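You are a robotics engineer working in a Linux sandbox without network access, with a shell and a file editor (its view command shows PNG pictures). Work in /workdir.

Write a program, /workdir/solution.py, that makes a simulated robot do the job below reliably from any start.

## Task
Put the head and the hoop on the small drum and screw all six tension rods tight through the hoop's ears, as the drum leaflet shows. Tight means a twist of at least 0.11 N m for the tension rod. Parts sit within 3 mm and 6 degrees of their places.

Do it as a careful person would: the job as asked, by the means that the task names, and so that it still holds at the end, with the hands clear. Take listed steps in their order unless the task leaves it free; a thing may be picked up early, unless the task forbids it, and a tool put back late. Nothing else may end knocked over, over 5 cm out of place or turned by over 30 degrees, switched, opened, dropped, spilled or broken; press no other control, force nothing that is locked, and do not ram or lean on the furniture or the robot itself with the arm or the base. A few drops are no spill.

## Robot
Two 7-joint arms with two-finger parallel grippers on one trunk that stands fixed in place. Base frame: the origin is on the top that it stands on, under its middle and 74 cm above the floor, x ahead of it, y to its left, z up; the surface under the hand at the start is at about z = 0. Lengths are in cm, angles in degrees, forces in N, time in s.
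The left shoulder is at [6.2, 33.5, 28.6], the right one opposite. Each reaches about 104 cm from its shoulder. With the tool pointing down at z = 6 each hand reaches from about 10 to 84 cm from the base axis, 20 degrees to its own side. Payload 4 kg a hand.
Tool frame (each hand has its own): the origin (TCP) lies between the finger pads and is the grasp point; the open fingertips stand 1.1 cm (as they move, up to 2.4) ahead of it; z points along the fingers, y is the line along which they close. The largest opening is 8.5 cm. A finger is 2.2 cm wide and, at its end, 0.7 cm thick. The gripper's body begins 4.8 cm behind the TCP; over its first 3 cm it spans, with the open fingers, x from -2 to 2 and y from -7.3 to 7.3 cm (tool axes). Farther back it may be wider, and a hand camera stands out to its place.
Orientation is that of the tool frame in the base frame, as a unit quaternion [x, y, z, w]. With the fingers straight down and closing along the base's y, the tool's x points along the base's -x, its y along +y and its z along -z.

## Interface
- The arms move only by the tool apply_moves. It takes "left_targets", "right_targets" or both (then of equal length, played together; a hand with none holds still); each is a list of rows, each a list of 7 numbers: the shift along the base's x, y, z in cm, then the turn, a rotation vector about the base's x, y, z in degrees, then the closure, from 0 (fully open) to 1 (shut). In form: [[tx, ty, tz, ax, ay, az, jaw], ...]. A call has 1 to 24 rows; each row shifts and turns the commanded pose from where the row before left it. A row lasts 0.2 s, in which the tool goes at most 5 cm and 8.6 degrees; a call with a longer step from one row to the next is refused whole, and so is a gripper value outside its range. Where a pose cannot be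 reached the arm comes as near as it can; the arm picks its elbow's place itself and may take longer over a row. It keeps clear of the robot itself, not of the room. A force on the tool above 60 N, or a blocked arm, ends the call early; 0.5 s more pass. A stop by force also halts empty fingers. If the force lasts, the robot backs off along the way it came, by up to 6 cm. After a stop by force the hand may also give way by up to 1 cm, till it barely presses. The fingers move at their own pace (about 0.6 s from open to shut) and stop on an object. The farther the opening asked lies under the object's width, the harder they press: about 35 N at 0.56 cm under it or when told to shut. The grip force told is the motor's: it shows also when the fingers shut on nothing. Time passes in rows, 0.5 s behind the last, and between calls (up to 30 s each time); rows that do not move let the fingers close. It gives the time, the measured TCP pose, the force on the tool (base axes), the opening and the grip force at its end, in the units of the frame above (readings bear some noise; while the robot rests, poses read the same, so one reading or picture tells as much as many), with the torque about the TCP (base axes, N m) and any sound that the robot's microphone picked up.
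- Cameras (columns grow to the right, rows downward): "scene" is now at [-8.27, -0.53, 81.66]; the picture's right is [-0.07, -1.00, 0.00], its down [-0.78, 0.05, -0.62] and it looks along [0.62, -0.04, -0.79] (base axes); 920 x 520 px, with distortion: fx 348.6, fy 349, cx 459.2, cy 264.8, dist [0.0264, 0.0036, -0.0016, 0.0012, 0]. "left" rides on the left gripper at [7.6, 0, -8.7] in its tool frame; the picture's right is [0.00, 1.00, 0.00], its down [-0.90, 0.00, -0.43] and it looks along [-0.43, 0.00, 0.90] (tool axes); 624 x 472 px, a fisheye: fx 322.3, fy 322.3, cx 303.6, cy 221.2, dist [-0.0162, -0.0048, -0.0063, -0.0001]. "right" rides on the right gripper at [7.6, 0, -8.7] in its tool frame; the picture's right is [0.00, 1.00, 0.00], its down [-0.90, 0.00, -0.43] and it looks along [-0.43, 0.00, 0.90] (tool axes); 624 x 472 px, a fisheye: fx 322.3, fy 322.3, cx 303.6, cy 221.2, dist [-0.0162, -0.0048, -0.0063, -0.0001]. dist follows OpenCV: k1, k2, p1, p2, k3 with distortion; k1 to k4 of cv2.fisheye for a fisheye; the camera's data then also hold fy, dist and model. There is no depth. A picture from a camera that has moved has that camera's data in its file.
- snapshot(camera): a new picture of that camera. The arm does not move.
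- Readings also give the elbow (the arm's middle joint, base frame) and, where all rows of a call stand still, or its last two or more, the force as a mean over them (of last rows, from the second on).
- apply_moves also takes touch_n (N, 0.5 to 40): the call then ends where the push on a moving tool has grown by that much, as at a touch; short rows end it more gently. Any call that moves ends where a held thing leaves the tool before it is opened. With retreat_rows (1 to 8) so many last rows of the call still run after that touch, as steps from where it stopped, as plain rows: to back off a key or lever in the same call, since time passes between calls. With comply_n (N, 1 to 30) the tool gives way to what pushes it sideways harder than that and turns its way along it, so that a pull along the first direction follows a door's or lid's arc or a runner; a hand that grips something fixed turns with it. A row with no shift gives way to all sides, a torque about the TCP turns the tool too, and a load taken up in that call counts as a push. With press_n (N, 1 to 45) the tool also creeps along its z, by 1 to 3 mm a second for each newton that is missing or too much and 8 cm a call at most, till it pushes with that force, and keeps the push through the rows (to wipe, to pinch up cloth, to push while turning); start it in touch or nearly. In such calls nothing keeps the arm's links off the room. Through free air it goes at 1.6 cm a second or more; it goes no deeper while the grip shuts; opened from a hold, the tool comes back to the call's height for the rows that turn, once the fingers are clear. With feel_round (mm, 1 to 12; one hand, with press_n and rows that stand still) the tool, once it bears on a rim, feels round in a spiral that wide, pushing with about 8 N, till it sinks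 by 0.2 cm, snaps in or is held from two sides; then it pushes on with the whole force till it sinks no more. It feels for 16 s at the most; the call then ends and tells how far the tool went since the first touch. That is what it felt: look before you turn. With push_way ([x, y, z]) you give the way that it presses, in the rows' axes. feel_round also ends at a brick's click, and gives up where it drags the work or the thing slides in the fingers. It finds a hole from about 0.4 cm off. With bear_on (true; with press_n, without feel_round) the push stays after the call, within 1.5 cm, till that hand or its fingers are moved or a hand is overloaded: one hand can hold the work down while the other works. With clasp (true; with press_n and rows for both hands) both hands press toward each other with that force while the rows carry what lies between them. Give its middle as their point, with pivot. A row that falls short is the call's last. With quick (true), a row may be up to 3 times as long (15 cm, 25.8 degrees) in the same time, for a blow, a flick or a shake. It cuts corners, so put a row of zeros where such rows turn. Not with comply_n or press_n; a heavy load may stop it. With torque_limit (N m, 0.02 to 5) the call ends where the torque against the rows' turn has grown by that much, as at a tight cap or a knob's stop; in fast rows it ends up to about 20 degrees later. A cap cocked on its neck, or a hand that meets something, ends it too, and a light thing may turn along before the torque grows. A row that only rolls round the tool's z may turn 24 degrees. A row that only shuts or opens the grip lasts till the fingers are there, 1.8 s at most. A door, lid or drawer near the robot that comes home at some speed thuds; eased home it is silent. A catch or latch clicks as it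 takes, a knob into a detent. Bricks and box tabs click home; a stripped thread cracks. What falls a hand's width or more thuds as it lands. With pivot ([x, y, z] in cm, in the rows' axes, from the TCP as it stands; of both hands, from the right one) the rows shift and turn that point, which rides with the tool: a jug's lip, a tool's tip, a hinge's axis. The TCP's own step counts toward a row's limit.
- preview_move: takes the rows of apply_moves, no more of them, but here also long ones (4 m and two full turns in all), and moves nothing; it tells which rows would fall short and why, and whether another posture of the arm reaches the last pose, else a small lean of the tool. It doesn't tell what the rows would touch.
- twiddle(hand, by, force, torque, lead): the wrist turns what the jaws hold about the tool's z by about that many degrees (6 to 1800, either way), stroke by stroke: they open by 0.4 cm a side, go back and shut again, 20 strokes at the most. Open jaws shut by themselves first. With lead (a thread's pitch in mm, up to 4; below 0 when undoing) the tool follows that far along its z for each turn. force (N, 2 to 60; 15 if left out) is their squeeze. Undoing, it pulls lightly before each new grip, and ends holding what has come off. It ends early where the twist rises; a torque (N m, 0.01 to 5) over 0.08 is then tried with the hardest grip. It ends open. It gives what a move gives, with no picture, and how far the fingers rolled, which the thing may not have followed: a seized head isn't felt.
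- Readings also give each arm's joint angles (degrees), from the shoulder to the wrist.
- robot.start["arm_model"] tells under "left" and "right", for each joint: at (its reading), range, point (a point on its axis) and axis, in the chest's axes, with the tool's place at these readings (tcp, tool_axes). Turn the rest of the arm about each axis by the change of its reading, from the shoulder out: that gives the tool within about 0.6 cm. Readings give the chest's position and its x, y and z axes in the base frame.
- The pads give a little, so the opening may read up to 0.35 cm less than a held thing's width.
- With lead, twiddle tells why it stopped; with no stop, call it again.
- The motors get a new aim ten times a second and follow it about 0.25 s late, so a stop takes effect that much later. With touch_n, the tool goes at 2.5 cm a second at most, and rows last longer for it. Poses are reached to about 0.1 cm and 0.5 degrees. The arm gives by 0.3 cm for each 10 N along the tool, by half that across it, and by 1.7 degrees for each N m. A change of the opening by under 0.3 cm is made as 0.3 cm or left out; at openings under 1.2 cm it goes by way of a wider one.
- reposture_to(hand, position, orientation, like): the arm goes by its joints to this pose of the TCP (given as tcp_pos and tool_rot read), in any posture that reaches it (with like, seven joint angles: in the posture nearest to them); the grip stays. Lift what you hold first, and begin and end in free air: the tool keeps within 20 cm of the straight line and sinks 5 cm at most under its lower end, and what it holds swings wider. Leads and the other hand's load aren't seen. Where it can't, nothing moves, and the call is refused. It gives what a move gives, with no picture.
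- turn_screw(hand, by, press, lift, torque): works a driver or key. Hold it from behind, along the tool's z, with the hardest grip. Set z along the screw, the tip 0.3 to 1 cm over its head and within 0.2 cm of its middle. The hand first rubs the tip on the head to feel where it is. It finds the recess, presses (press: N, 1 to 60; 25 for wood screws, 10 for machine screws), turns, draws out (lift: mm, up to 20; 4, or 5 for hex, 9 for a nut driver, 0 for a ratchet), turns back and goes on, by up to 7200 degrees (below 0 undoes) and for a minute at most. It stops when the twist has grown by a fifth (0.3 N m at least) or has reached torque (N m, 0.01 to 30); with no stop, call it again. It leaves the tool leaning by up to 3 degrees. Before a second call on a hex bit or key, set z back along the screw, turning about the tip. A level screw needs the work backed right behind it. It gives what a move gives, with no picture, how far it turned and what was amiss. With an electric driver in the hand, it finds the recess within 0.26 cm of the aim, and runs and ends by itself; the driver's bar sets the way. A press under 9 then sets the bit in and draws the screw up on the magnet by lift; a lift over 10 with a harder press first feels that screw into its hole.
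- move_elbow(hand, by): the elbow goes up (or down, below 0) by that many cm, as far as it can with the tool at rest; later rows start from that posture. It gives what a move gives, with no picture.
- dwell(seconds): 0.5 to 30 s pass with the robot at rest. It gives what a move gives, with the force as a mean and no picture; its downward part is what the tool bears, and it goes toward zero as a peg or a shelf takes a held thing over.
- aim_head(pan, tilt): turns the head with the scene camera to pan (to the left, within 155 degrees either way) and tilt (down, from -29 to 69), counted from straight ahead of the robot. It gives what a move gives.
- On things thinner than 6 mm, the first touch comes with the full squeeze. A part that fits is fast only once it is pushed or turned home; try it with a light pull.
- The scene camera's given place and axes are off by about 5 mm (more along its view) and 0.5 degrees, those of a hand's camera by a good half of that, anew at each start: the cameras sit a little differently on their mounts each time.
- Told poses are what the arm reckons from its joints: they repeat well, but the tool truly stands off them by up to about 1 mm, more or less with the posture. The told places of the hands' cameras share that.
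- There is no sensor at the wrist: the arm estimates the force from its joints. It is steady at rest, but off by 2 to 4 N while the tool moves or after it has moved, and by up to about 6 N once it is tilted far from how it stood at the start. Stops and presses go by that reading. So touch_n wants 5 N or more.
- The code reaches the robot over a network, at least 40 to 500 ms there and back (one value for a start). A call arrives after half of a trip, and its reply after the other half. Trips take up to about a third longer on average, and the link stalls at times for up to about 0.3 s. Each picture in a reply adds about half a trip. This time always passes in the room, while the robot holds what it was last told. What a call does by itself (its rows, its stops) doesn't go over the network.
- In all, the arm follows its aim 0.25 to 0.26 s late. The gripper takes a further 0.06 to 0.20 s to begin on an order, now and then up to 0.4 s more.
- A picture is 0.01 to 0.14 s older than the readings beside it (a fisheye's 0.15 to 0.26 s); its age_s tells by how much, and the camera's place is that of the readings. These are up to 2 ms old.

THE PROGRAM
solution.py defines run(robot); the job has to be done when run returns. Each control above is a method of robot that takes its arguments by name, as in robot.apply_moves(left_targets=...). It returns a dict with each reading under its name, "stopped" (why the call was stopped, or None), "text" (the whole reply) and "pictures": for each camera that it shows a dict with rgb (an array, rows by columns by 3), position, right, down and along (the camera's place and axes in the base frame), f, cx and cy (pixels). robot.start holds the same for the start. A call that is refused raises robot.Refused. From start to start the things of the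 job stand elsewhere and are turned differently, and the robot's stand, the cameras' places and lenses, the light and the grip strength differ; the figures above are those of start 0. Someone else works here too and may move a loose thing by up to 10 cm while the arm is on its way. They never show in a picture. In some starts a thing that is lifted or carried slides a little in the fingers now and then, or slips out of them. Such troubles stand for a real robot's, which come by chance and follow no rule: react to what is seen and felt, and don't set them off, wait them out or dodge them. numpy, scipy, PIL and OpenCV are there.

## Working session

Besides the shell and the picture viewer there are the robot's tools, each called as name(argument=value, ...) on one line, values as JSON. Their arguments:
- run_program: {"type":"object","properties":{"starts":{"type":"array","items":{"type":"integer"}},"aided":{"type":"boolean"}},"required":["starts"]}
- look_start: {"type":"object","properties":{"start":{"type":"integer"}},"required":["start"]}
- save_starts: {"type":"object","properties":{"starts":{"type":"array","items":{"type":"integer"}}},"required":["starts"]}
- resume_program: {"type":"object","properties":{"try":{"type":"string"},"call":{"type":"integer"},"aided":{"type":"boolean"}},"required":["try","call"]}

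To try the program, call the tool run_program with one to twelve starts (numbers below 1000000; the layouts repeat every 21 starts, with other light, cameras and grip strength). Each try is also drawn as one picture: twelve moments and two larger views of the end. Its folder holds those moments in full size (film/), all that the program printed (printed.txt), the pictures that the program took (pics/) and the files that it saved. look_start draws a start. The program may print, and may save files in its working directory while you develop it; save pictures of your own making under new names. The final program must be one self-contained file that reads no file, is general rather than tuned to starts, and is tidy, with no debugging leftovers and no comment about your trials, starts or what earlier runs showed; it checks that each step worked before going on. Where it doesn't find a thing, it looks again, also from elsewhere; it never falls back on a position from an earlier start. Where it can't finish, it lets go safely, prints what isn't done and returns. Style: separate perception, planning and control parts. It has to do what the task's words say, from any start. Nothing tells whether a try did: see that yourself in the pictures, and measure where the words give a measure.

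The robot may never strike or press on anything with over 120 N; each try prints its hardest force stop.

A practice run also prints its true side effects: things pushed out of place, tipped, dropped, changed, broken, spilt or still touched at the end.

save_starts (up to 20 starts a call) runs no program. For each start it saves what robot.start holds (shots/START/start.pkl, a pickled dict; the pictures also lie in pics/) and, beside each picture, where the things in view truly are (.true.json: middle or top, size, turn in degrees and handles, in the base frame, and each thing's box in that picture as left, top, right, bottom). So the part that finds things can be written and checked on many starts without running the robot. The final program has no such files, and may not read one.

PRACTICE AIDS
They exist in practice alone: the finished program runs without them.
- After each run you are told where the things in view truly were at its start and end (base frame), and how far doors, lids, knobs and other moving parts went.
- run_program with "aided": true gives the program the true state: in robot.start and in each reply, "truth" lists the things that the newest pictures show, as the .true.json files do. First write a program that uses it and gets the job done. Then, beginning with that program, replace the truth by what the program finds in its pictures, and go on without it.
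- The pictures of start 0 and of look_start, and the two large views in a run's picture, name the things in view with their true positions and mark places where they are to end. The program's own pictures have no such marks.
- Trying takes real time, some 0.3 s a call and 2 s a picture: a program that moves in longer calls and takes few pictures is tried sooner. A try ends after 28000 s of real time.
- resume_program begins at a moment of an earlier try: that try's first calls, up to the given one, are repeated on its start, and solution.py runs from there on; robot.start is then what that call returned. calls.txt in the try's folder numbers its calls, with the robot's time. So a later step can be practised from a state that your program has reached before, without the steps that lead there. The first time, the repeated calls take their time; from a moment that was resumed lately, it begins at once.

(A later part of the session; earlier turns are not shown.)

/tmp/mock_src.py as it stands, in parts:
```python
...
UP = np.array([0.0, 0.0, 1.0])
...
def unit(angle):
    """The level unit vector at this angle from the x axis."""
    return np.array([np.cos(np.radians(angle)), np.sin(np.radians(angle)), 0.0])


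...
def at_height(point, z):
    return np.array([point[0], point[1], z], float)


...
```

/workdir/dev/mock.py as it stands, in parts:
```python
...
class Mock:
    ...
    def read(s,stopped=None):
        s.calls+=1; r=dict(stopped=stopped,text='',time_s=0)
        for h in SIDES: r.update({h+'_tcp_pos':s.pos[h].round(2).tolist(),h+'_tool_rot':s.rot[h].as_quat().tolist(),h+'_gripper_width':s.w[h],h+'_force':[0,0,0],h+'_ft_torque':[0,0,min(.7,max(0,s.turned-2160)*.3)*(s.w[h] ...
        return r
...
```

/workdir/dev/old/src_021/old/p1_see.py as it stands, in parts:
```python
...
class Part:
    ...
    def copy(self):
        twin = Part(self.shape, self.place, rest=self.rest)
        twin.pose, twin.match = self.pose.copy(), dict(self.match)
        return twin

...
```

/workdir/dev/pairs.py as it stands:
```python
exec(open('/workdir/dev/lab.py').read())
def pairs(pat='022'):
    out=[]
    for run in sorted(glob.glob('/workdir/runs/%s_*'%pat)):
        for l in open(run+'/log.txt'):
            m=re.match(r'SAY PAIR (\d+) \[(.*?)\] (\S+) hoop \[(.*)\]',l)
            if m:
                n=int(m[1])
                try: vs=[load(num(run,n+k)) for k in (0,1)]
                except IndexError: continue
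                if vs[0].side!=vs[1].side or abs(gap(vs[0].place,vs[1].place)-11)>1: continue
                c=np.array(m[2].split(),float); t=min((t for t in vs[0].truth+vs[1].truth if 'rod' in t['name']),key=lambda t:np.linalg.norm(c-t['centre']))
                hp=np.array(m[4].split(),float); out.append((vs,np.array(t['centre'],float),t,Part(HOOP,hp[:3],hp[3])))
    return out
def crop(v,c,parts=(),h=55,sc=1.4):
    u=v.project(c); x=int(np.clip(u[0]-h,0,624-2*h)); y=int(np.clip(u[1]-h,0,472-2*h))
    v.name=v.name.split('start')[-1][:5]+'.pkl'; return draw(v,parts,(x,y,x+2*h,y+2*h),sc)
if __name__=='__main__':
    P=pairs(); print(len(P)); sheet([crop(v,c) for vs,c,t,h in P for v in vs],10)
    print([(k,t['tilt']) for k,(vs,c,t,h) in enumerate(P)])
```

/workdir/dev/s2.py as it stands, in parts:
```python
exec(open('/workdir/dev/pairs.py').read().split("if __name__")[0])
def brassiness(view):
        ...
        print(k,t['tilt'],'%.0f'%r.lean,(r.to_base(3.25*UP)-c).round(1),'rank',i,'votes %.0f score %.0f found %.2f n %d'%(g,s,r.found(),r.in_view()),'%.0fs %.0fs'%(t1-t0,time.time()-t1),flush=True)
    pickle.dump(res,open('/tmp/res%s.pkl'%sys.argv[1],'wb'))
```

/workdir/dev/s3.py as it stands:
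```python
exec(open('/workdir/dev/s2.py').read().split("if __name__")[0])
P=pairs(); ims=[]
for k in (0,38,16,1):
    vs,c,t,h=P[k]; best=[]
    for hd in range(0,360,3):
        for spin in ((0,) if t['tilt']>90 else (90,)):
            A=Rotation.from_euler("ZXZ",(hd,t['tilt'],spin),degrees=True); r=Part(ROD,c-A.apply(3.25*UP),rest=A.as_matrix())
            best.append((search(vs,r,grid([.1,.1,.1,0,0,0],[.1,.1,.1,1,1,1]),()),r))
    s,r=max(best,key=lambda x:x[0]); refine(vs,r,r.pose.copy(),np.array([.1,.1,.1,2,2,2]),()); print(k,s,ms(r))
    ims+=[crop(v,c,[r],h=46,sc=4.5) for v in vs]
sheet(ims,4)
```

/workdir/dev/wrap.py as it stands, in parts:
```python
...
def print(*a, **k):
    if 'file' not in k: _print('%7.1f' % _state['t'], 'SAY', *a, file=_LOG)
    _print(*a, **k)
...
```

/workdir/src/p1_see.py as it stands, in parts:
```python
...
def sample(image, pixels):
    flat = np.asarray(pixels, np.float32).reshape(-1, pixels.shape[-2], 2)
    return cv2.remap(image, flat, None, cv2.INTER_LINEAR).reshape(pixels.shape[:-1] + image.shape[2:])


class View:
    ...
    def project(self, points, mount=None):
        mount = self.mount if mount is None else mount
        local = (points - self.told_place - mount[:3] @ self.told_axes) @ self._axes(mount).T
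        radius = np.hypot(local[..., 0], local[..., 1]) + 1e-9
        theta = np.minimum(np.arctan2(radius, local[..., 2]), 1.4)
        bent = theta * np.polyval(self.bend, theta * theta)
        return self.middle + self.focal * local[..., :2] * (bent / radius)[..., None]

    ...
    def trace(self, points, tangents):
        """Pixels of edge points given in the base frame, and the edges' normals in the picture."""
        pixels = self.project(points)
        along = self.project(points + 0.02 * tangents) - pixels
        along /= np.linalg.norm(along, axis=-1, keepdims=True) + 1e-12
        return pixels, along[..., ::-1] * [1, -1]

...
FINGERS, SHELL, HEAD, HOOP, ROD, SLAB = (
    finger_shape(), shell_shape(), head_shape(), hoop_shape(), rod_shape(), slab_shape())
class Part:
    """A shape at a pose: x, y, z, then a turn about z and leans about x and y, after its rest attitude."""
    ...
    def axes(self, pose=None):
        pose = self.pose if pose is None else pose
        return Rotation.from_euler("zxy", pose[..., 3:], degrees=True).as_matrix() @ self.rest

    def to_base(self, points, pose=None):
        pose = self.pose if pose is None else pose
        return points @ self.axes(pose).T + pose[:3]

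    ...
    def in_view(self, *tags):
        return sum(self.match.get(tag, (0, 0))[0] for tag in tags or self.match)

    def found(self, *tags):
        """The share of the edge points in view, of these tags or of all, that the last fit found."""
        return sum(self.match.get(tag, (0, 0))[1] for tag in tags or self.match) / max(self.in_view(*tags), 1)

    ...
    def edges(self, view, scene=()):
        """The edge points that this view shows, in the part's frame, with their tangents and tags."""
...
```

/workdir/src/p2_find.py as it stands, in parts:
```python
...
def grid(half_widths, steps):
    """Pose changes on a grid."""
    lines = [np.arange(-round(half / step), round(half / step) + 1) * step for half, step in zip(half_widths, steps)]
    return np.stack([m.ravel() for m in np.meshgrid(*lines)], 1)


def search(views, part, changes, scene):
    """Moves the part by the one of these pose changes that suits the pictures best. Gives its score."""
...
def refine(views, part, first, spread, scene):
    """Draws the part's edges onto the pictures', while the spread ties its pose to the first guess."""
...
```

View /workdir/dev/v.png

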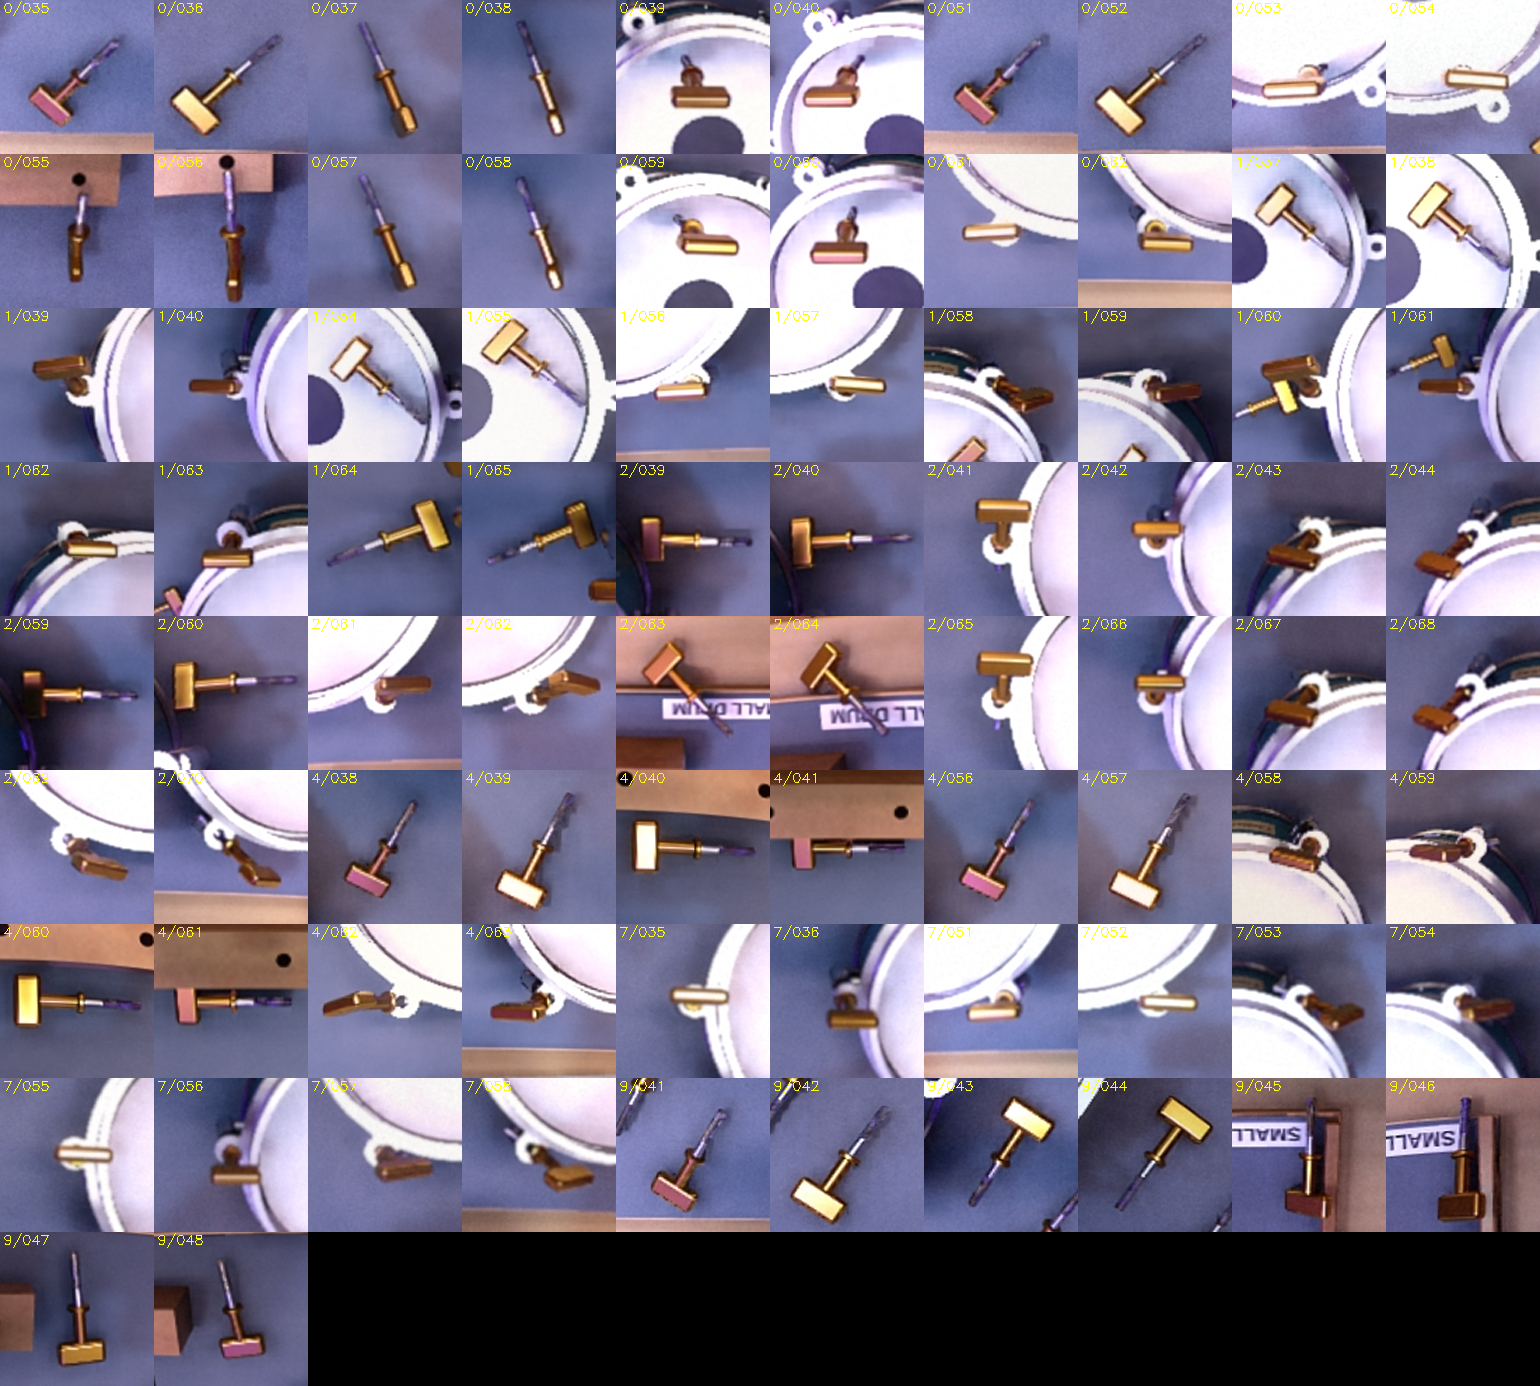

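```bash
cd /workdir; sed -i '1s/.*/exec(open("\/workdir\/dev\/s2.py").read().rsplit("if __name__",1)[0])/' dev/s3.py; python3 dev/s3.py
```

```text
0 174.0814686706451 collar 21/31 end 20/64 facet 52/52 shank 58/80 stem 36/53 wing 93/100
38 238.4898305135019 collar 18/29 end 49/64 facet 45/52 shank 69/80 stem 28/56 wing 65/107
16 216.03694642333983 collar 25/29 end 48/64 facet 50/52 shank 53/82 stem 32/54 wing 74/98
1 210.93503280666482 collar 22/30 end 46/64 facet 45/52 shank 50/79 stem 33/54 wing 48/64
```

View /workdir/dev/v.png

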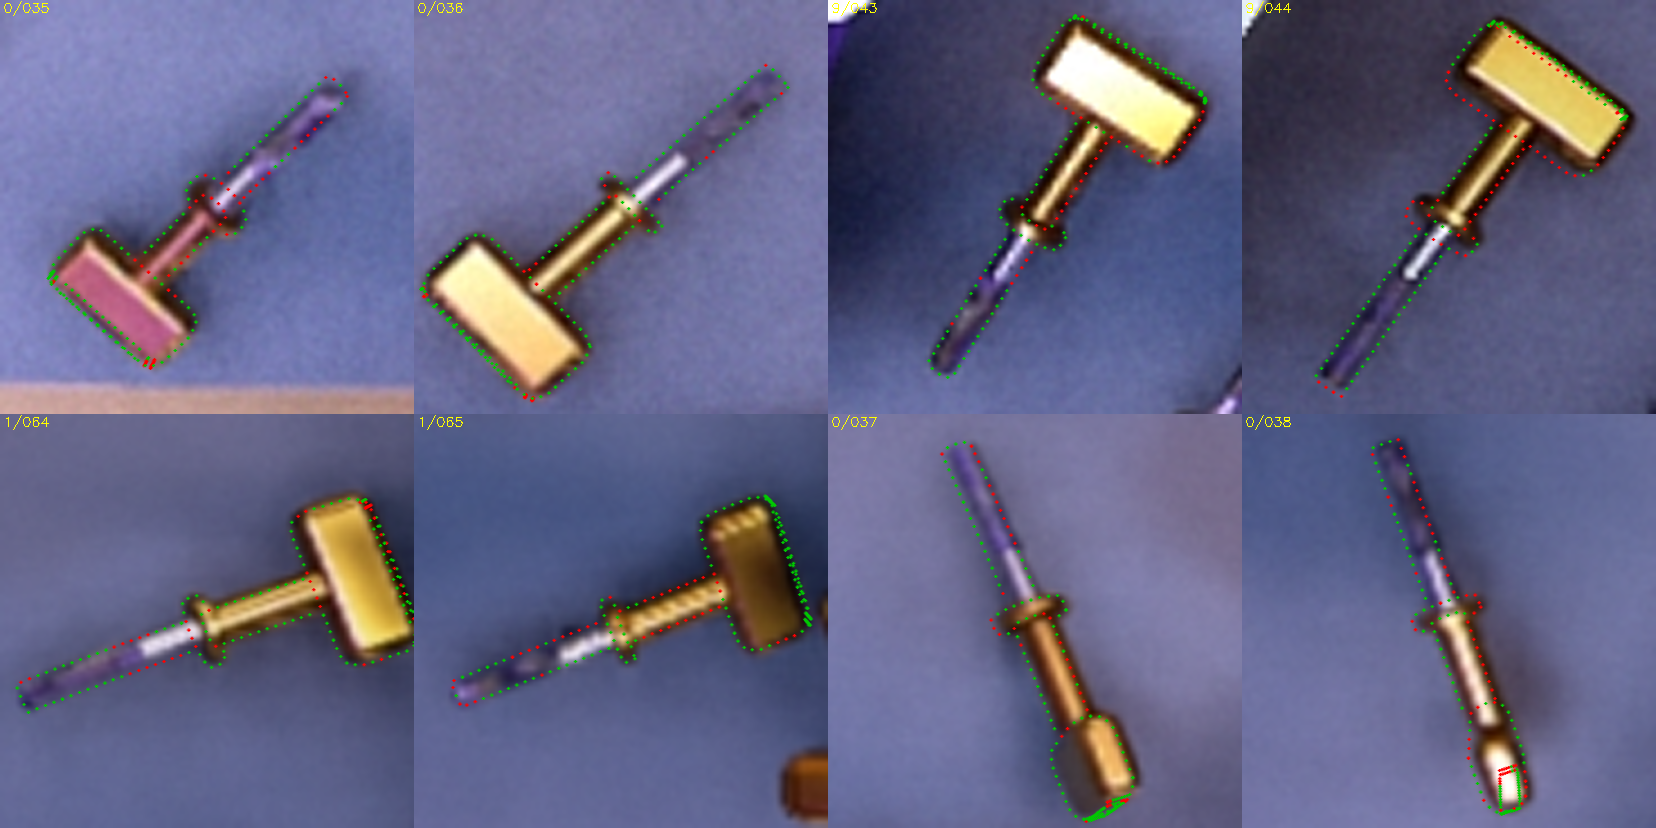

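```bash
cd /workdir; cat > dev/s4.py <<'E'
exec(open("/workdir/dev/pairs.py").read().rsplit("if __name__",1)[0])
def brassiness(view):
    red, green, blue = view.rgb.transpose(2, 0, 1)
    brass = np.clip((green - blue) / (red + 30), 0, None)
    return cv2.morphologyEx(brass, cv2.MORPH_TOPHAT, np.ones((25, 25))) * view.clear
ROD.points,ROD.tangents,ROD.tags=ROD.points[:0],ROD.tangents[:0],ROD.tags[:0]
def rod_attitudes():
    rests = [(0, 360, range(0, 180, 15)), (18, 60, range(0, 180, 20)), (36, 24, range(0, 180, 30)), (56, 15, (0, 90)),
             (77, 8, (90,)), (94, 8, (0,)), (114, 10, (0, 90))]
    return Rotation.from_euler("ZXZ", [(heading, tilt, spin) for tilt, step, spins in rests
                                       for heading in range(0, 360, step) for spin in spins], degrees=True)
REACH=62
def stray_guesses(views, target, count=16):
    wings = target + grid([4.5, 4.5, 2.8], [0.12, 0.12, 0.25])
    patches, places = [], []
    for view in views:
        middle = view.project(target)
        gate = cv2.GaussianBlur(cv2.dilate(np.clip(brassiness(view) / 0.17, 0, 1), np.ones((7, 7))), (0, 0), 1.5)
        grain = cv2.GaussianBlur(view.grain, (0, 0), SIG)
        window = np.dstack(np.meshgrid(*[np.arange(-150, 151)] * 2)) + middle
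        patches.append(sample(np.dstack([grain * (0.3+0.7*gate[..., None]), grain*SH]), window))
        places.append((view.project(wings) - middle + 150 - REACH).astype(np.float32).reshape(77, -1, 2))
    guesses = []
    for attitude in rod_attitudes():
        rod, votes = Part(ROD, target - attitude.apply(4.0 * UP), rest=attitude.as_matrix()), 0
        for view, patch, place in zip(views, patches, places):
            points, tangents, tags = rod.edges(view)
            pixels, normals = view.trace(rod.to_base(points), tangents @ rod.axes().T)
            stamp = np.zeros((2 * REACH + 1, 2 * REACH + 1, 4), np.float32)
            column, row = np.clip(np.round(pixels - view.project(target) + REACH), 0, 2 * REACH).astype(int).T
            layer = 2 * (tags == 'shank')
            stamp[row, column, layer], stamp[row, column, layer + 1] = normals[:, 0] ** 2 - normals[:, 1] ** 2, 2 * normals[:, 0] * normals[:, 1]
            votes = votes + sample(cv2.matchTemplate(patch, stamp, cv2.TM_CCORR), place).ravel() - BASE*len(points)
        rod.pose[:3] += wings[votes.argmax()] - target
        guesses.append((votes.max(), rod))
    return sorted(guesses, key=lambda g: -g[0])[:count]
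SIG=1.0; BASE=0.1; SH=0.7
def polish(views, rod):
    v = rod.axes() @ (4.0*UP)
    for half, step in (([0,0,0,6,6,6],[1,1,1,3,3,3]), ([.2,.2,.4,0,0,0],[.1,.1,.2,1,1,1])):
        changes = grid(half, step).astype(float)
        if half[3]: changes[:, :3] += v - Rotation.from_euler("zxy", changes[:, 3:], degrees=True).apply(v)
        search(views, rod, changes, ())
    refine(views, rod, rod.pose.copy(), np.array([1,1,1,4,4,4.]), ())
    return search(views, rod, np.zeros((1,6)), ())
if __name__=='__main__':
    import random; random.seed(1); ims=[]; res=[]
    P=pairs(); 
    for k,(vs,c,t,h) in enumerate(P):
        if k%2!=int(sys.argv[1]): continue
        target=at_height(c+random.uniform(0,2.5)*unit(random.uniform(0,360)),2.5 if c[2]<7 else 12.0)
        t0=time.time(); G=stray_guesses(vs,target); t1=time.time()
        R=[(polish(vs,r),r,g,i) for i,(g,r) in enumerate(G)]
        res.append((k,[(s,g,r.pose,r.rest,r.match) for s,r,g,i in R]))
        o=''
        for s,r,g,i in (R[0],max(R,key=lambda x:x[0]-0.2*x[1].in_view())):
            o+=' | %.0f %s r%d v%.0f s%.0f f%.2f n%d'%(r.lean,(r.to_base(3.25*UP)-c).round(1),i,g,s,r.found(),r.in_view())
        print(k,t['tilt'],o,'%.0fs'%(time.time()-t0),flush=True)
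    pickle.dump(res,open('/tmp/res%s.pkl'%sys.argv[1],'wb'))
E
(OMP_NUM_THREADS=1 python3 dev/s4.py 0 > /tmp/o0 2>&1 & OMP_NUM_THREADS=1 python3 dev/s4.py 1 > /tmp/o1 2>&1; wait); sort -n /tmp/o0 /tmp/o1 | sed 's/  */ /g'
```

```text
0 94 | 100 [0. 0. 0.4] r0 v75 s161 f0.81 n260 | 99 [0. 0. 0.3] r4 v52 s161 f0.81 n260 17s
1 77 | 78 [0. 0.1 0. ] r0 v72 s148 f0.75 n228 | 79 [ 0. 0.1 -0. ] r3 v50 s151 f0.71 n231 16s
2 0 | 3 [-0. 0.2 0.1] r0 v68 s166 f0.74 n180 | 0 [0. 0.1 0.1] r8 v45 s203 f0.89 n189 17s
3 94 | 99 [0. 0. 0.3] r0 v77 s166 f0.82 n257 | 99 [0. 0. 0.3] r0 v77 s166 f0.82 n257 17s
4 0 | 3 [ 0.1 -0.1 -0. ] r0 v62 s125 f0.67 n149 | 3 [ 0.1 -0.1 -0. ] r0 v62 s125 f0.67 n149 17s
5 117 | 119 [-0.1 -0. 0.1] r0 v73 s142 f0.66 n214 | 119 [-0.1 -0. 0.1] r0 v73 s142 f0.66 n214 17s
6 77 | 76 [0. 0.1 0.1] r0 v68 s138 f0.61 n228 | 76 [0. 0.1 0.1] r0 v68 s138 f0.61 n228 18s
7 0 | 0 [0.1 0.1 0.2] r0 v70 s192 f0.91 n184 | 0 [0.1 0.1 0.2] r11 v40 s193 f0.92 n187 18s
8 0 | 3 [ 0.1 0. -0.1] r0 v64 s109 f0.78 n129 | 3 [ 0.1 0. -0.1] r0 v64 s109 f0.78 n129 17s
9 94 | 108 [0.1 0.2 0.6] r0 v94 s196 f0.76 n250 | 95 [-0. 0.1 0. ] r1 v83 s219 f0.86 n250 18s
10 35 | 36 [ 0. 0. -0.] r0 v39 s124 f0.77 n160 | 36 [ 0. 0. -0.] r0 v39 s124 f0.77 n160 17s
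11 94 | 108 [0. 0.2 0.7] r0 v93 s179 f0.67 n257 | 97 [0. 0.1 0.2] r3 v59 s210 f0.80 n256 15s
12 0 | 6 [-0.2 0.2 0. ] r0 v57 s103 f0.71 n119 | 6 [-0.2 0.2 0. ] r0 v57 s103 f0.71 n119 15s
13 38 | 38 [-0.1 0.1 -0.4] r0 v43 s109 f0.74 n170 | 38 [-0.1 0.1 -0.4] r0 v43 s109 f0.74 n170 17s
14 35 | 38 [-0.2 0.1 0. ] r0 v38 s108 f0.59 n167 | 38 [-0.2 0.1 0. ] r0 v38 s108 f0.59 n167 15s
15 0 | 1 [-0.1 0.1 0.1] r0 v62 s127 f0.73 n150 | 1 [-0.1 0.1 0.1] r0 v62 s127 f0.73 n150 15s
16 94 | 98 [-0. -0. -0.1] r0 v84 s168 f0.66 n258 | 98 [-0. -0. -0.1] r0 v84 s168 f0.66 n258 17s
17 94 | 97 [-0. 0. 0.1] r0 v75 s167 f0.53 n262 | 97 [-0. 0. 0.1] r0 v75 s167 f0.53 n262 17s
18 34 | 34 [ 0. -0.2 -0.1] r0 v47 s112 f0.52 n172 | 34 [ 0. -0.2 -0.1] r0 v47 s112 f0.52 n172 17s
19 34 | 34 [-0. -0. 0.] r0 v43 s153 f0.75 n204 | 34 [-0. -0. 0.] r0 v43 s153 f0.75 n204 17s
20 94 | 96 [-0. -0. 0.1] r0 v74 s164 f0.57 n270 | 96 [-0. -0. 0.1] r0 v74 s164 f0.57 n270 15s
21 34 | 34 [0.1 0. 0. ] r0 v45 s111 f0.56 n177 | 34 [0.1 0. 0. ] r0 v45 s111 f0.56 n177 16s
22 112 | 113 [-0. 0.1 -0.1] r0 v72 s137 f0.75 n247 | 113 [-0. 0.1 -0.1] r0 v72 s137 f0.75 n247 16s
23 34 | 38 [-0.1 -0. -0.4] r0 v48 s115 f0.63 n185 | 38 [-0.1 -0. -0.4] r0 v48 s115 f0.63 n185 14s
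24 34 | 35 [ 0.2 0.2 -0. ] r0 v47 s118 f0.56 n210 | 34 [-0. 0.1 0. ] r5 v36 s155 f0.75 n201 15s
25 37 | 35 [ 0. -0.1 -0. ] r0 v53 s133 f0.76 n194 | 35 [ 0. -0.1 -0. ] r0 v53 s133 f0.76 n194 15s
26 94 | 98 [-0. -0.1 0. ] r0 v78 s153 f0.58 n251 | 93 [ 0. -0. 0.2] r4 v51 s156 f0.54 n258 16s
27 94 | 99 [-0.2 0. -0.6] r0 v85 s152 f0.56 n259 | 86 [-0. 0. -0.7] r2 v68 s158 f0.50 n257 15s
28 94 | 100 [-0.1 -0. -0. ] r0 v76 s161 f0.68 n257 | 99 [-0.1 -0.1 -0.1] r3 v57 s161 f0.65 n257 15s
29 25 | 82 [ 0.3 2.3 -0.2] r0 v41 s117 f0.55 n209 | 25 [ 0. 0. -0.1] r6 v35 s138 f0.75 n174 14s
30 94 | 100 [0.1 0.1 0.3] r0 v78 s154 f0.53 n275 | 93 [-0. 0. -0.1] r4 v64 s174 f0.66 n273 16s
31 39 | 21 [-0. 0.7 -0.7] r0 v39 s84 f0.63 n157 | 37 [-0.2 0.1 -0.2] r15 v25 s107 f0.61 n182 17s
32 0 | 1 [-0. 0. -0.] r0 v57 s113 f0.86 n142 | 1 [-0. 0. -0.] r0 v57 s113 f0.86 n142 17s
33 0 | 1 [ 0.1 -0.1 0.2] r0 v45 s99 f0.80 n135 | 1 [ 0.1 -0.1 0.2] r0 v45 s99 f0.80 n135 19s
34 38 | 74 [0.6 0.3 1.5] r0 v40 s100 f0.49 n219 | 113 [-0.5 1.1 -0.4] r2 v33 s99 f0.37 n198 16s
35 0 | 0 [ 0. 0. -0.] r0 v55 s118 f0.81 n142 | 0 [ 0. 0. -0.] r0 v55 s118 f0.81 n142 18s
36 34 | 76 [-0. -2.9 -0.2] r0 v42 s99 f0.43 n210 | 22 [-0.2 -0.4 -0.4] r1 v36 s103 f0.61 n171 16s
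37 94 | 104 [-0.3 0. 0.9] r0 v79 s157 f0.57 n269 | 63 [-0.3 0.1 -0.5] r4 v67 s165 f0.64 n267 18s
38 94 | 92 [-0.1 0.1 0. ] r0 v111 s208 f0.81 n275 | 92 [-0.1 0.1 0. ] r0 v111 s208 f0.81 n275 18s
39 78 | 109 [-0.2 -0.1 1.2] r0 v63 s144 f0.49 n272 | 109 [-0.2 -0.1 1.2] r0 v63 s144 f0.49 n272 17s
40 94 | 94 [-0.1 -0. -0.2] r0 v77 s175 f0.67 n243 | 95 [-0. -0.1 -0.1] r2 v60 s178 f0.67 n242 15s
```

```bash
cd /workdir; ls; ls dev dev/old; wc -l src/*.py; cat dev/build.sh
```

```text
dev
pics
runs
shots
solution.py
src
start0
dev:
aided1.py
base.py
build.sh
cam.py
crop.py
ctl.py
ed.py
elbow.py
lab.py
leaf.png
mock.py
mont.py
mounts.pkl
old
pairs.py
s1.py
s2.py
s3.py
s4.py
sc0.png
sc1.png
sc2.png
sc3.png
slides.py
t1.py
t2.py
t3.py
t4.py
tw.py
tw2.py
tw3.py
v.png
v1.png
v2.png
wrap.py
x_1.py
x_2.py
x_key.py
x_room.py

dev/old:
dims.py
final_021.py
src_021
t1.py
t10.py
t11.py
t12.py
t2.py
t3.py
t4.py
t5.py
t6.py
t7.py
t8.py
t9.py
   74 src/p0_head.py
  336 src/p1_see.py
  190 src/p2_find.py
  162 src/p3_plan.py
  709 src/p4_control.py
 1471 total
#!/bin/sh
# usage: build.sh [extra files]   (none: the final file)
cd /workdir && cat src/p0_head.py src/p1_see.py src/p2_find.py src/p3_plan.py src/p4_control.py "$@" > solution.py && python3 -c "import ast;ast.parse(open('solution.py').read())" && wc -l solution.py
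```

```bash
cd /workdir; cat src/p0_head.py src/p1_see.py
```

```text
"""Assembles a small drum: head, hoop and six tension rods screwed tight.

Lengths are in cm and angles in degrees, in the robot's base frame. The file has
three parts: perception (edge models of the parts, fitted to the pictures of the
hand cameras), planning (where the hands go) and control (the moves and the job).
"""
import copy
from dataclasses import dataclass, replace
from functools import partial

import cv2
import numpy as np
from scipy.optimize import least_squares
from scipy.spatial.transform import Rotation

SIDES = ("left", "right")
SIGN = {"left": 1.0, "right": -1.0}
OTHER = {"left": "right", "right": "left"}
UP = np.array([0.0, 0.0, 1.0])
OPEN = 8.5

# A hand's camera in its tool frame: the place, and the picture's right, down and along.
CAMERA_PLACE = np.array([7.6, 0.0, -8.7])
CAMERA_AXES = np.array([[0.0, 1.0, 0.0], [-0.9026, 0.0, -0.4305], [-0.4305, 0.0, 0.9026]])
MOUNT_SCATTER = np.array([0.25, 0.25, 0.4, 0.4, 0.4, 0.4])

# Sizes of the parts and the heights at which they rest.
FELT_Z = 1.0
RIM_Z = 9.5                 # top of the shell
LUG_RADIUS = 9.3            # circle of the lugs and of the hoop's ears
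LUG_TOP_Z = 7.2
LUG_MOUTH_Z = 6.9           # where a rod's tip meets the thread
HEAD_RADIUS = 8.26
HEAD_HEIGHT = 1.4
HEAD_STAND_Z = 5.2          # top of the head on its stand
HEAD_SEATED_Z = 9.7
HOOP_WALL_RADIUS = 8.0
HOOP_HEIGHT = 2.1
HOOP_SEATED_Z = 11.1
EAR_Z = 9.3                 # top of an ear of the seated hoop
ROD_LENGTH = 6.5
RACK_TOP_Z = 4.4
ROD_RACKED_Z = 1.4          # tip of a rod that stands in its rack
ROD_SEATED_Z = 6.3
THREAD_TURN = 6 * 360.0     # from the lug's mouth to the seat
TIGHT_TWIST = 0.11          # N m
TWIST_WANDER = 0.2          # by so much the wrist's reading of a twist may be off


def unit(angle):
    """The level unit vector at this angle from the x axis."""
    return np.array([np.cos(np.radians(angle)), np.sin(np.radians(angle)), 0.0])


def bearing(vector):
    return float(np.degrees(np.arctan2(vector[1], vector[0])))


def wrap(angle, period=360.0):
    return (angle + period / 2) % period - period / 2


def at_height(point, z):
    return np.array([point[0], point[1], z], float)


def gap(a, b):
    """The level distance between two points."""
    return float(np.hypot(a[0] - b[0], a[1] - b[1]))


def fingertip(opening):
    """How far the fingertips stand ahead of the TCP at this opening."""
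    return 2.4 - 0.018 * opening ** 2


# ---------------------------------------------------------------- perception: pictures

def grain_of(rgb, clear):
    """Edge direction at each pixel as a doubled-angle vector, of length near 1 at clear edges."""
    tone = np.sqrt(rgb + 12.0)
    gx = cv2.Sobel(tone, cv2.CV_32F, 1, 0, scale=0.125)
    gy = cv2.Sobel(tone, cv2.CV_32F, 0, 1, scale=0.125)
    xx, yy, xy = (gx * gx).sum(-1), (gy * gy).sum(-1), (gx * gy).sum(-1)
    scale = (xx + yy + 0.35 ** 2) ** -0.85 * clear
    return np.dstack([(xx - yy) * scale, 2 * xy * scale])


def sample(image, pixels):
    flat = np.asarray(pixels, np.float32).reshape(-1, pixels.shape[-2], 2)
    return cv2.remap(image, flat, None, cv2.INTER_LINEAR).reshape(pixels.shape[:-1] + image.shape[2:])


class View:
    """A picture of a hand's fisheye camera, with the pose of that hand.

    mount is the camera's mounting error (shift and turn in its own axes); calibration
    sets it in place. The fingers, at this opening, are masked out.
    """

    def __init__(self, picture, side, tcp, mount, opening):
        self.side, self.tcp, self.mount = side, np.array(tcp, float), mount
        self.rgb = cv2.GaussianBlur(np.asarray(picture["rgb"], np.float32), (0, 0), 0.6)
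        self.told_axes = np.array([picture["right"], picture["down"], picture["along"]], float)
        self.tool = Rotation.from_matrix(self.told_axes.T @ CAMERA_AXES)
        self.told_place = self.tcp + self.tool.apply(CAMERA_PLACE)
        self.focal = np.array([picture["f"], picture.get("fy", picture["f"])], float)
        self.middle = np.array([picture["cx"], picture["cy"]], float)
        self.bend = [*np.array(picture["dist"], float)[3::-1], 1.0]
        self.clear = self._clear_pixels(opening)
        self.grain = grain_of(self.rgb, self.clear)

    @property
    def place(self):
        return self.told_place + self.mount[:3] @ self.told_axes

    def with_fingers(self):
        twin = copy.copy(self)
        twin.clear = self._clear_pixels(None)
        twin.grain = grain_of(self.rgb, twin.clear)
        return twin

    def _axes(self, mount):
        return Rotation.from_rotvec(mount[3:], degrees=True).as_matrix() @ self.told_axes

    def project(self, points, mount=None):
        mount = self.mount if mount is None else mount
        local = (points - self.told_place - mount[:3] @ self.told_axes) @ self._axes(mount).T
        radius = np.hypot(local[..., 0], local[..., 1]) + 1e-9
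        theta = np.minimum(np.arctan2(radius, local[..., 2]), 1.4)
        bent = theta * np.polyval(self.bend, theta * theta)
        return self.middle + self.focal * local[..., :2] * (bent / radius)[..., None]

    def ray(self, pixel):
        flat = (np.asarray(pixel, float) - self.middle) / self.focal
        theta = bent = np.linalg.norm(flat) + 1e-9
        for _ in range(6):
            theta = bent / np.polyval(self.bend, min(theta, 1.4) ** 2)
        return np.append(np.sin(theta) * flat / bent, np.cos(theta)) @ self._axes(self.mount)

    def on_level(self, pixel, z):
        """Where the ray through this pixel meets the level z."""
        ray = self.ray(pixel)
        return self.place + ray * (z - self.place[2]) / min(ray[2], -0.05)

    def _clear_pixels(self, opening):
        """1 where neither the gripper nor the edge of the lens is in the way."""
        clear = np.zeros(self.rgb.shape[:2], np.float32)
        cv2.circle(clear, tuple(int(c) for c in self.middle), int(self.focal[0]), 1.0, -1)
        clear[:3] = clear[-3:] = clear[:, :3] = clear[:, -3:] = 0
        if opening is not None:
            half, tip = opening / 2, fingertip(opening) + 0.05
            finger = np.array([[0.95, half - 0.05, tip], [0.95, half + 0.95, tip], [1.3, half + 1.6, tip - 1.2],
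                               [1.6, half + 2.4, tip - 4.2], [2.1, 7.6, -4.0], [2.1, 7.6, -8.0], [2.1, 0, -8.0],
                               [2.1, 0, -4.0], [-1.1, half - 0.15, tip - 3.7], [-1.1, half - 0.05, tip]])
            for mirror in (1, -1):
                outline = self.project(self.tcp + self.tool.apply(finger * [1, mirror, 1]))
                cv2.fillPoly(clear, [np.round(outline).astype(np.int32)], 0.0)
        return clear

    def trace(self, points, tangents):
        """Pixels of edge points given in the base frame, and the edges' normals in the picture."""
        pixels = self.project(points)
        along = self.project(points + 0.02 * tangents) - pixels
        along /= np.linalg.norm(along, axis=-1, keepdims=True) + 1e-12
        return pixels, along[..., ::-1] * [1, -1]

    def agreement(self, points, tangents):
        """For each edge point, how well the picture shows an edge of the right direction there."""
        pixels, normals = self.trace(points, tangents)
        grain, nx, ny = sample(self.grain, pixels), normals[..., 0], normals[..., 1]
        return grain[..., 0] * (nx * nx - ny * ny) + grain[..., 1] * 2 * nx * ny

    def edge_offsets(self, pixels, normals, reach):
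        """Distance along each normal to the likeliest edge in the picture, and that edge's contrast."""
        steps = np.arange(-reach * 2.5 - 1, reach * 2.5 + 1.01, 0.5)
        line = pixels[:, None] + steps[None, :, None] * normals[:, None]
        along = normals[:, None, ::-1] * [1, -1]
        profile = sum(sample(self.rgb, line + k * along) for k in (-0.8, 0, 0.8)) / 3
        slope = np.linalg.norm(profile[:, 2:] - profile[:, :-2], axis=-1)
        before, here, after = slope[:, :-2], slope[:, 1:-1], slope[:, 2:]
        places = steps[2:-2]
        merit = np.sqrt(here) * np.exp(-0.5 * (places / reach) ** 2) * (here >= before) * (here >= after)
        best = (np.arange(len(pixels)), merit.argmax(1))
        bend = np.minimum(before[best] + after[best] - 2 * here[best], -1e-6)
        offsets = places[best[1]] + 0.25 * np.clip((before[best] - after[best]) / bend, -1, 1)
        return offsets, here[best] * (merit[best] > 0)


# ---------------------------------------------------------------- perception: models of the parts

class Shape:
    """A part's edges in its own frame, and the upright tubes with which it hides other edges."""

    def __init__(self, radius=0.0, proof=()):
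        self.radius = radius    # of the circle at the part's top
        self.proof = proof      # groups of edges, each of which must be found where it is in view
        self.points, self.tangents, self.tags = np.zeros((0, 3)), np.zeros((0, 3)), np.zeros(0, object)
        self.tubes, self.lumps = [], []

    def _add(self, tag, points, tangents):
        self.points = np.vstack([self.points, points])
        self.tangents = np.vstack([self.tangents, tangents])
        self.tags = np.append(self.tags, [tag] * len(points))

    def circle(self, tag, radius, z, centre=(0, 0, 0), arc=(0, 360)):
        angles = np.arange(*arc, min(20.0, 22.5 / radius))
        spokes = np.array([unit(angle) for angle in angles])
        self._add(tag, centre + radius * spokes + z * UP, np.cross(UP, spokes))

    def line(self, tag, start, end):
        span = np.subtract(end, start)
        shares = np.linspace(0.1, 0.9, int(max(8, 6 * np.linalg.norm(span))))
        self._add(tag, start + shares[:, None] * span, [span] * len(shares))

    def tube(self, inner, outer, bottom, top, centre=(0, 0, 0)):
        self.tubes.append((centre[0], centre[1], inner, outer, bottom, top))

    def lump(self, tag, corners):
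        """A convex piece whose outline is an edge; it hides the lumps that are added after it."""
        self.lumps.append((tag, np.array(corners, float)))

    def hides(self, points, eye):
        hidden = np.zeros(len(points), bool)
        ray = eye - points
        rise = np.where(np.abs(ray[:, 2]) < 1e-6, 1e-6, ray[:, 2])
        for x, y, inner, outer, bottom, top in self.tubes:
            ends = np.clip((np.array([[bottom + 0.02], [top - 0.02]]) - points[:, 2]) / rise, 0, 1)
            a, b = points[:, :2] - (x, y) + ends[..., None] * ray[:, :2]
            span = b - a
            share = np.clip(-(a * span).sum(1) / ((span * span).sum(1) + 1e-9), 0, 1)
            nearest = np.linalg.norm(a + share[:, None] * span, axis=1)
            farthest = np.maximum(np.linalg.norm(a, axis=1), np.linalg.norm(b, axis=1))
            hidden |= (ends[0] != ends[1]) & (nearest < outer - 0.005) & (farthest > inner + 0.005)
        return hidden


def cylinder(radius, bottom, top, centre=(0, 0, 0)):
    return [centre + radius * unit(angle) + z * UP for angle in range(0, 360, 15) for z in (bottom, top)]


def finger_shape():
    """The pads of the fully open fingers, in the tool frame."""
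    shape = Shape(proof=[("pad",)])
    corners = np.array([[0.855, 5.10, 1.08], [0.855, 4.58, 1.08], [0.835, 4.27, 1.08], [-1.035, 4.26, 1.08],
                        [1.115, 4.895, -2.62], [1.115, 4.385, -2.62], [-0.985, 4.2, -1.52]])
    for mirror in (1, -1):
        for start, end in ((0, 1), (2, 3), (0, 4), (1, 5), (3, 6)):
            shape.line("pad", corners[start] * [1, mirror, 1], corners[end] * [1, mirror, 1])
    return shape


def shell_shape():
    """Origin at the middle of the rim; lugs at 0, 60, ... degrees."""
    shape, lug_top = Shape(7.25, [("rim",), ("lug", "bore")]), LUG_TOP_Z - RIM_Z
    shape.circle("rim", 7.53, 0)
    shape.circle("rim", 6.98, -0.4)
    shape.tube(6.98, 7.53, FELT_Z - RIM_Z, -0.4)
    for angle in range(0, 360, 60):
        centre = LUG_RADIUS * unit(angle)
        shape.circle("lug", 0.6, lug_top, centre)
        shape.circle("bore", 0.23, lug_top, centre)
        shape.lump("tube", cylinder(0.6, lug_top - 3.2, lug_top, centre))
    return shape


def head_shape():
    """Origin at the middle of the spot."""
    shape = Shape(2.38, [("spot",), ("ring",)])
    shape.circle("spot", 2.38, 0)
    shape.circle("ring", HEAD_RADIUS, -0.7)
    shape.tube(0, 7.7, -0.7, 0)
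    shape.tube(0, HEAD_RADIUS, -HEAD_HEIGHT, -0.7)
    return shape


def hoop_shape():
    """Origin at the middle of the top; ears at 0, 60, ... degrees."""
    shape, ear_top = Shape(8.05, [("top", "flange"), ("ear", "eye")]), EAR_Z - HOOP_SEATED_Z
    shape.circle("top", 8.34, -0.05)
    shape.circle("top", 7.81, 0)
    shape.tube(7.81, 8.34, -0.25, -0.05)
    shape.tube(7.81, 8.1, ear_top, -0.25)
    shape.tube(7.81, 8.72, -HOOP_HEIGHT, ear_top - 0.05)
    for angle in range(0, 360, 60):
        centre = LUG_RADIUS * unit(angle)
        shape.circle("ear", 0.92, ear_top, centre, (angle - 100, angle + 101))
        shape.circle("eye", 0.33, ear_top, centre)
        shape.tube(0.33, 0.92, -HOOP_HEIGHT, ear_top, centre)
        shape.circle("flange", 8.72, ear_top - 0.05, arc=(angle + 8, angle + 53))
    return shape


def rod_shape():
    """Origin at the tip; the wing lies along x."""
    shape = Shape(proof=[("wing", "facet", "end", "stem", "collar", "shank")])
    for sign in (1, -1):
        shape.line("facet", (-1.155, sign * 0.175, ROD_LENGTH), (1.155, sign * 0.175, ROD_LENGTH))
        for x, z in ((1.155, ROD_LENGTH), (1.27, ROD_LENGTH - 0.05)):
            shape.line("end", (sign * x, -0.2, z), (sign * x, 0.2, z))
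    ball = [0.3 * (np.cos(np.radians(rise)) * unit(angle) + np.sin(np.radians(rise)) * UP)
            for angle in range(0, 360, 45) for rise in (-90, -45, 0, 45, 90)]
    core = [(x, y, z) for x in (-1.07, 1.07) for y in (-0.08, 0.08) for z in (5.4, 6.2)]
    shape.lump("wing", [np.add(corner, spoke) for corner in core for spoke in ball])
    shape.lump("stem", cylinder(0.3, 3.2, 5.1))
    shape.lump("collar", cylinder(0.6, 3.0, 3.2))
    shape.lump("shank", cylinder(0.25, 0.0, 3.0))
    return shape


def slab_shape():
    """A wide block that hides whatever is below its origin."""
    shape = Shape()
    shape.tube(0, 500, -20, 0)
    return shape


FINGERS, SHELL, HEAD, HOOP, ROD, SLAB = (
    finger_shape(), shell_shape(), head_shape(), hoop_shape(), rod_shape(), slab_shape())


class Part:
    """A shape at a pose: x, y, z, then a turn about z and leans about x and y, after its rest attitude."""

    def __init__(self, shape, place, yaw=0.0, rest=np.eye(3)):
        self.shape, self.rest = shape, rest
        self.pose = np.array([*place, yaw, 0.0, 0.0], float)
        self.match = {}         # tag: (edge points in view, edge points found) in the last fit

    @property
    def place(self):
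        return self.pose[:3].copy()

    @property
    def yaw(self):
        return float(self.pose[3])

    @property
    def lean(self):
        return float(np.degrees(np.arccos(np.clip(self.axes()[2, 2], -1, 1))))

    def at(self, z):
        """The part lying level at this height."""
        return Part(self.shape, at_height(self.place, z), self.yaw, self.rest)

    def carried(self, pivot, turn, goal):
        """The part after it has been turned about a point, and that point has been taken to the goal."""
        yaw, *leans = (turn * Rotation.from_euler("zxy", self.pose[3:], degrees=True)).as_euler("zxy", degrees=True)
        moved = Part(self.shape, goal + turn.apply(self.place - pivot), self.yaw + wrap(yaw - self.yaw), self.rest)
        moved.pose[4:] = leans
        return moved

    def axes(self, pose=None):
        pose = self.pose if pose is None else pose
        return Rotation.from_euler("zxy", pose[..., 3:], degrees=True).as_matrix() @ self.rest

    def to_base(self, points, pose=None):
        pose = self.pose if pose is None else pose
        return points @ self.axes(pose).T + pose[:3]

    def to_own(self, points):
        return (points - self.pose[:3]) @ self.axes()

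    def in_view(self, *tags):
        return sum(self.match.get(tag, (0, 0))[0] for tag in tags or self.match)

    def found(self, *tags):
        """The share of the edge points in view, of these tags or of all, that the last fit found."""
        return sum(self.match.get(tag, (0, 0))[1] for tag in tags or self.match) / max(self.in_view(*tags), 1)

    def is_seen(self, share=0.45):
        groups = [tags for tags in self.shape.proof if self.in_view(*tags) >= 15]
        return bool(groups) and all(self.found(*tags) >= share for tags in groups)

    def outlines(self, view):
        """Each lump's outline as a ring of its corners, in the part's frame and in the picture."""
        for tag, corners in self.shape.lumps:
            pixels = view.project(self.to_base(corners)).astype(np.float32)
            ring = cv2.convexHull(pixels, returnPoints=False)[:, 0]
            yield tag, corners[ring], pixels[ring]

    def edges(self, view, scene=()):
        """The edge points that this view shows, in the part's frame, with their tangents and tags."""
        points, tangents, tags = [self.shape.points], [self.shape.tangents], [self.shape.tags]
        rods = np.zeros(view.clear.shape, np.float32)
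        for other in scene:
            for _, _, pixels in other.outlines(view) if other.shape is ROD else ():
                cv2.fillConvexPoly(rods, np.round(pixels).astype(np.int32), 1.0)
        rods = cv2.dilate(rods, np.ones((3, 3)))
        cover = rods.copy()
        for tag, corners, pixels in self.outlines(view):
            closed = np.vstack([corners, corners[:1]])
            walk = np.append(0, np.cumsum(np.linalg.norm(np.roll(pixels, -1, 0) - pixels, axis=1) + 1e-3))
            marks = np.arange(0, walk[-1], 2.0 if self.shape is ROD else 3.0)
            here, there = (np.stack([np.interp((marks + d) % walk[-1], walk, c) for c in closed.T], 1) for d in (0, 0.7))
            free = sample(cover, view.project(self.to_base(here))) < 0.01
            points.append(here[free])
            tangents.append((there - here)[free])
            tags.append(np.full(free.sum(), tag, object))
            cv2.fillConvexPoly(cover, np.round(pixels).astype(np.int32), 1.0)
        points, tangents, tags = np.vstack(points), np.vstack(tangents), np.concatenate(tags)
        in_base = self.to_base(points)
        shown = sample(view.clear - rods, view.project(in_base)) > 0.99
        for other in (self, *scene):
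            shown &= ~other.shape.hides(other.to_own(in_base), other.to_own(view.place))
        tangents = tangents / (np.linalg.norm(tangents, axis=1, keepdims=True) + 1e-9)
        return points[shown], tangents[shown], tags[shown]


RACK_TOP = Part(SLAB, (RACK_TOP_Z - 0.1) * UP)
```

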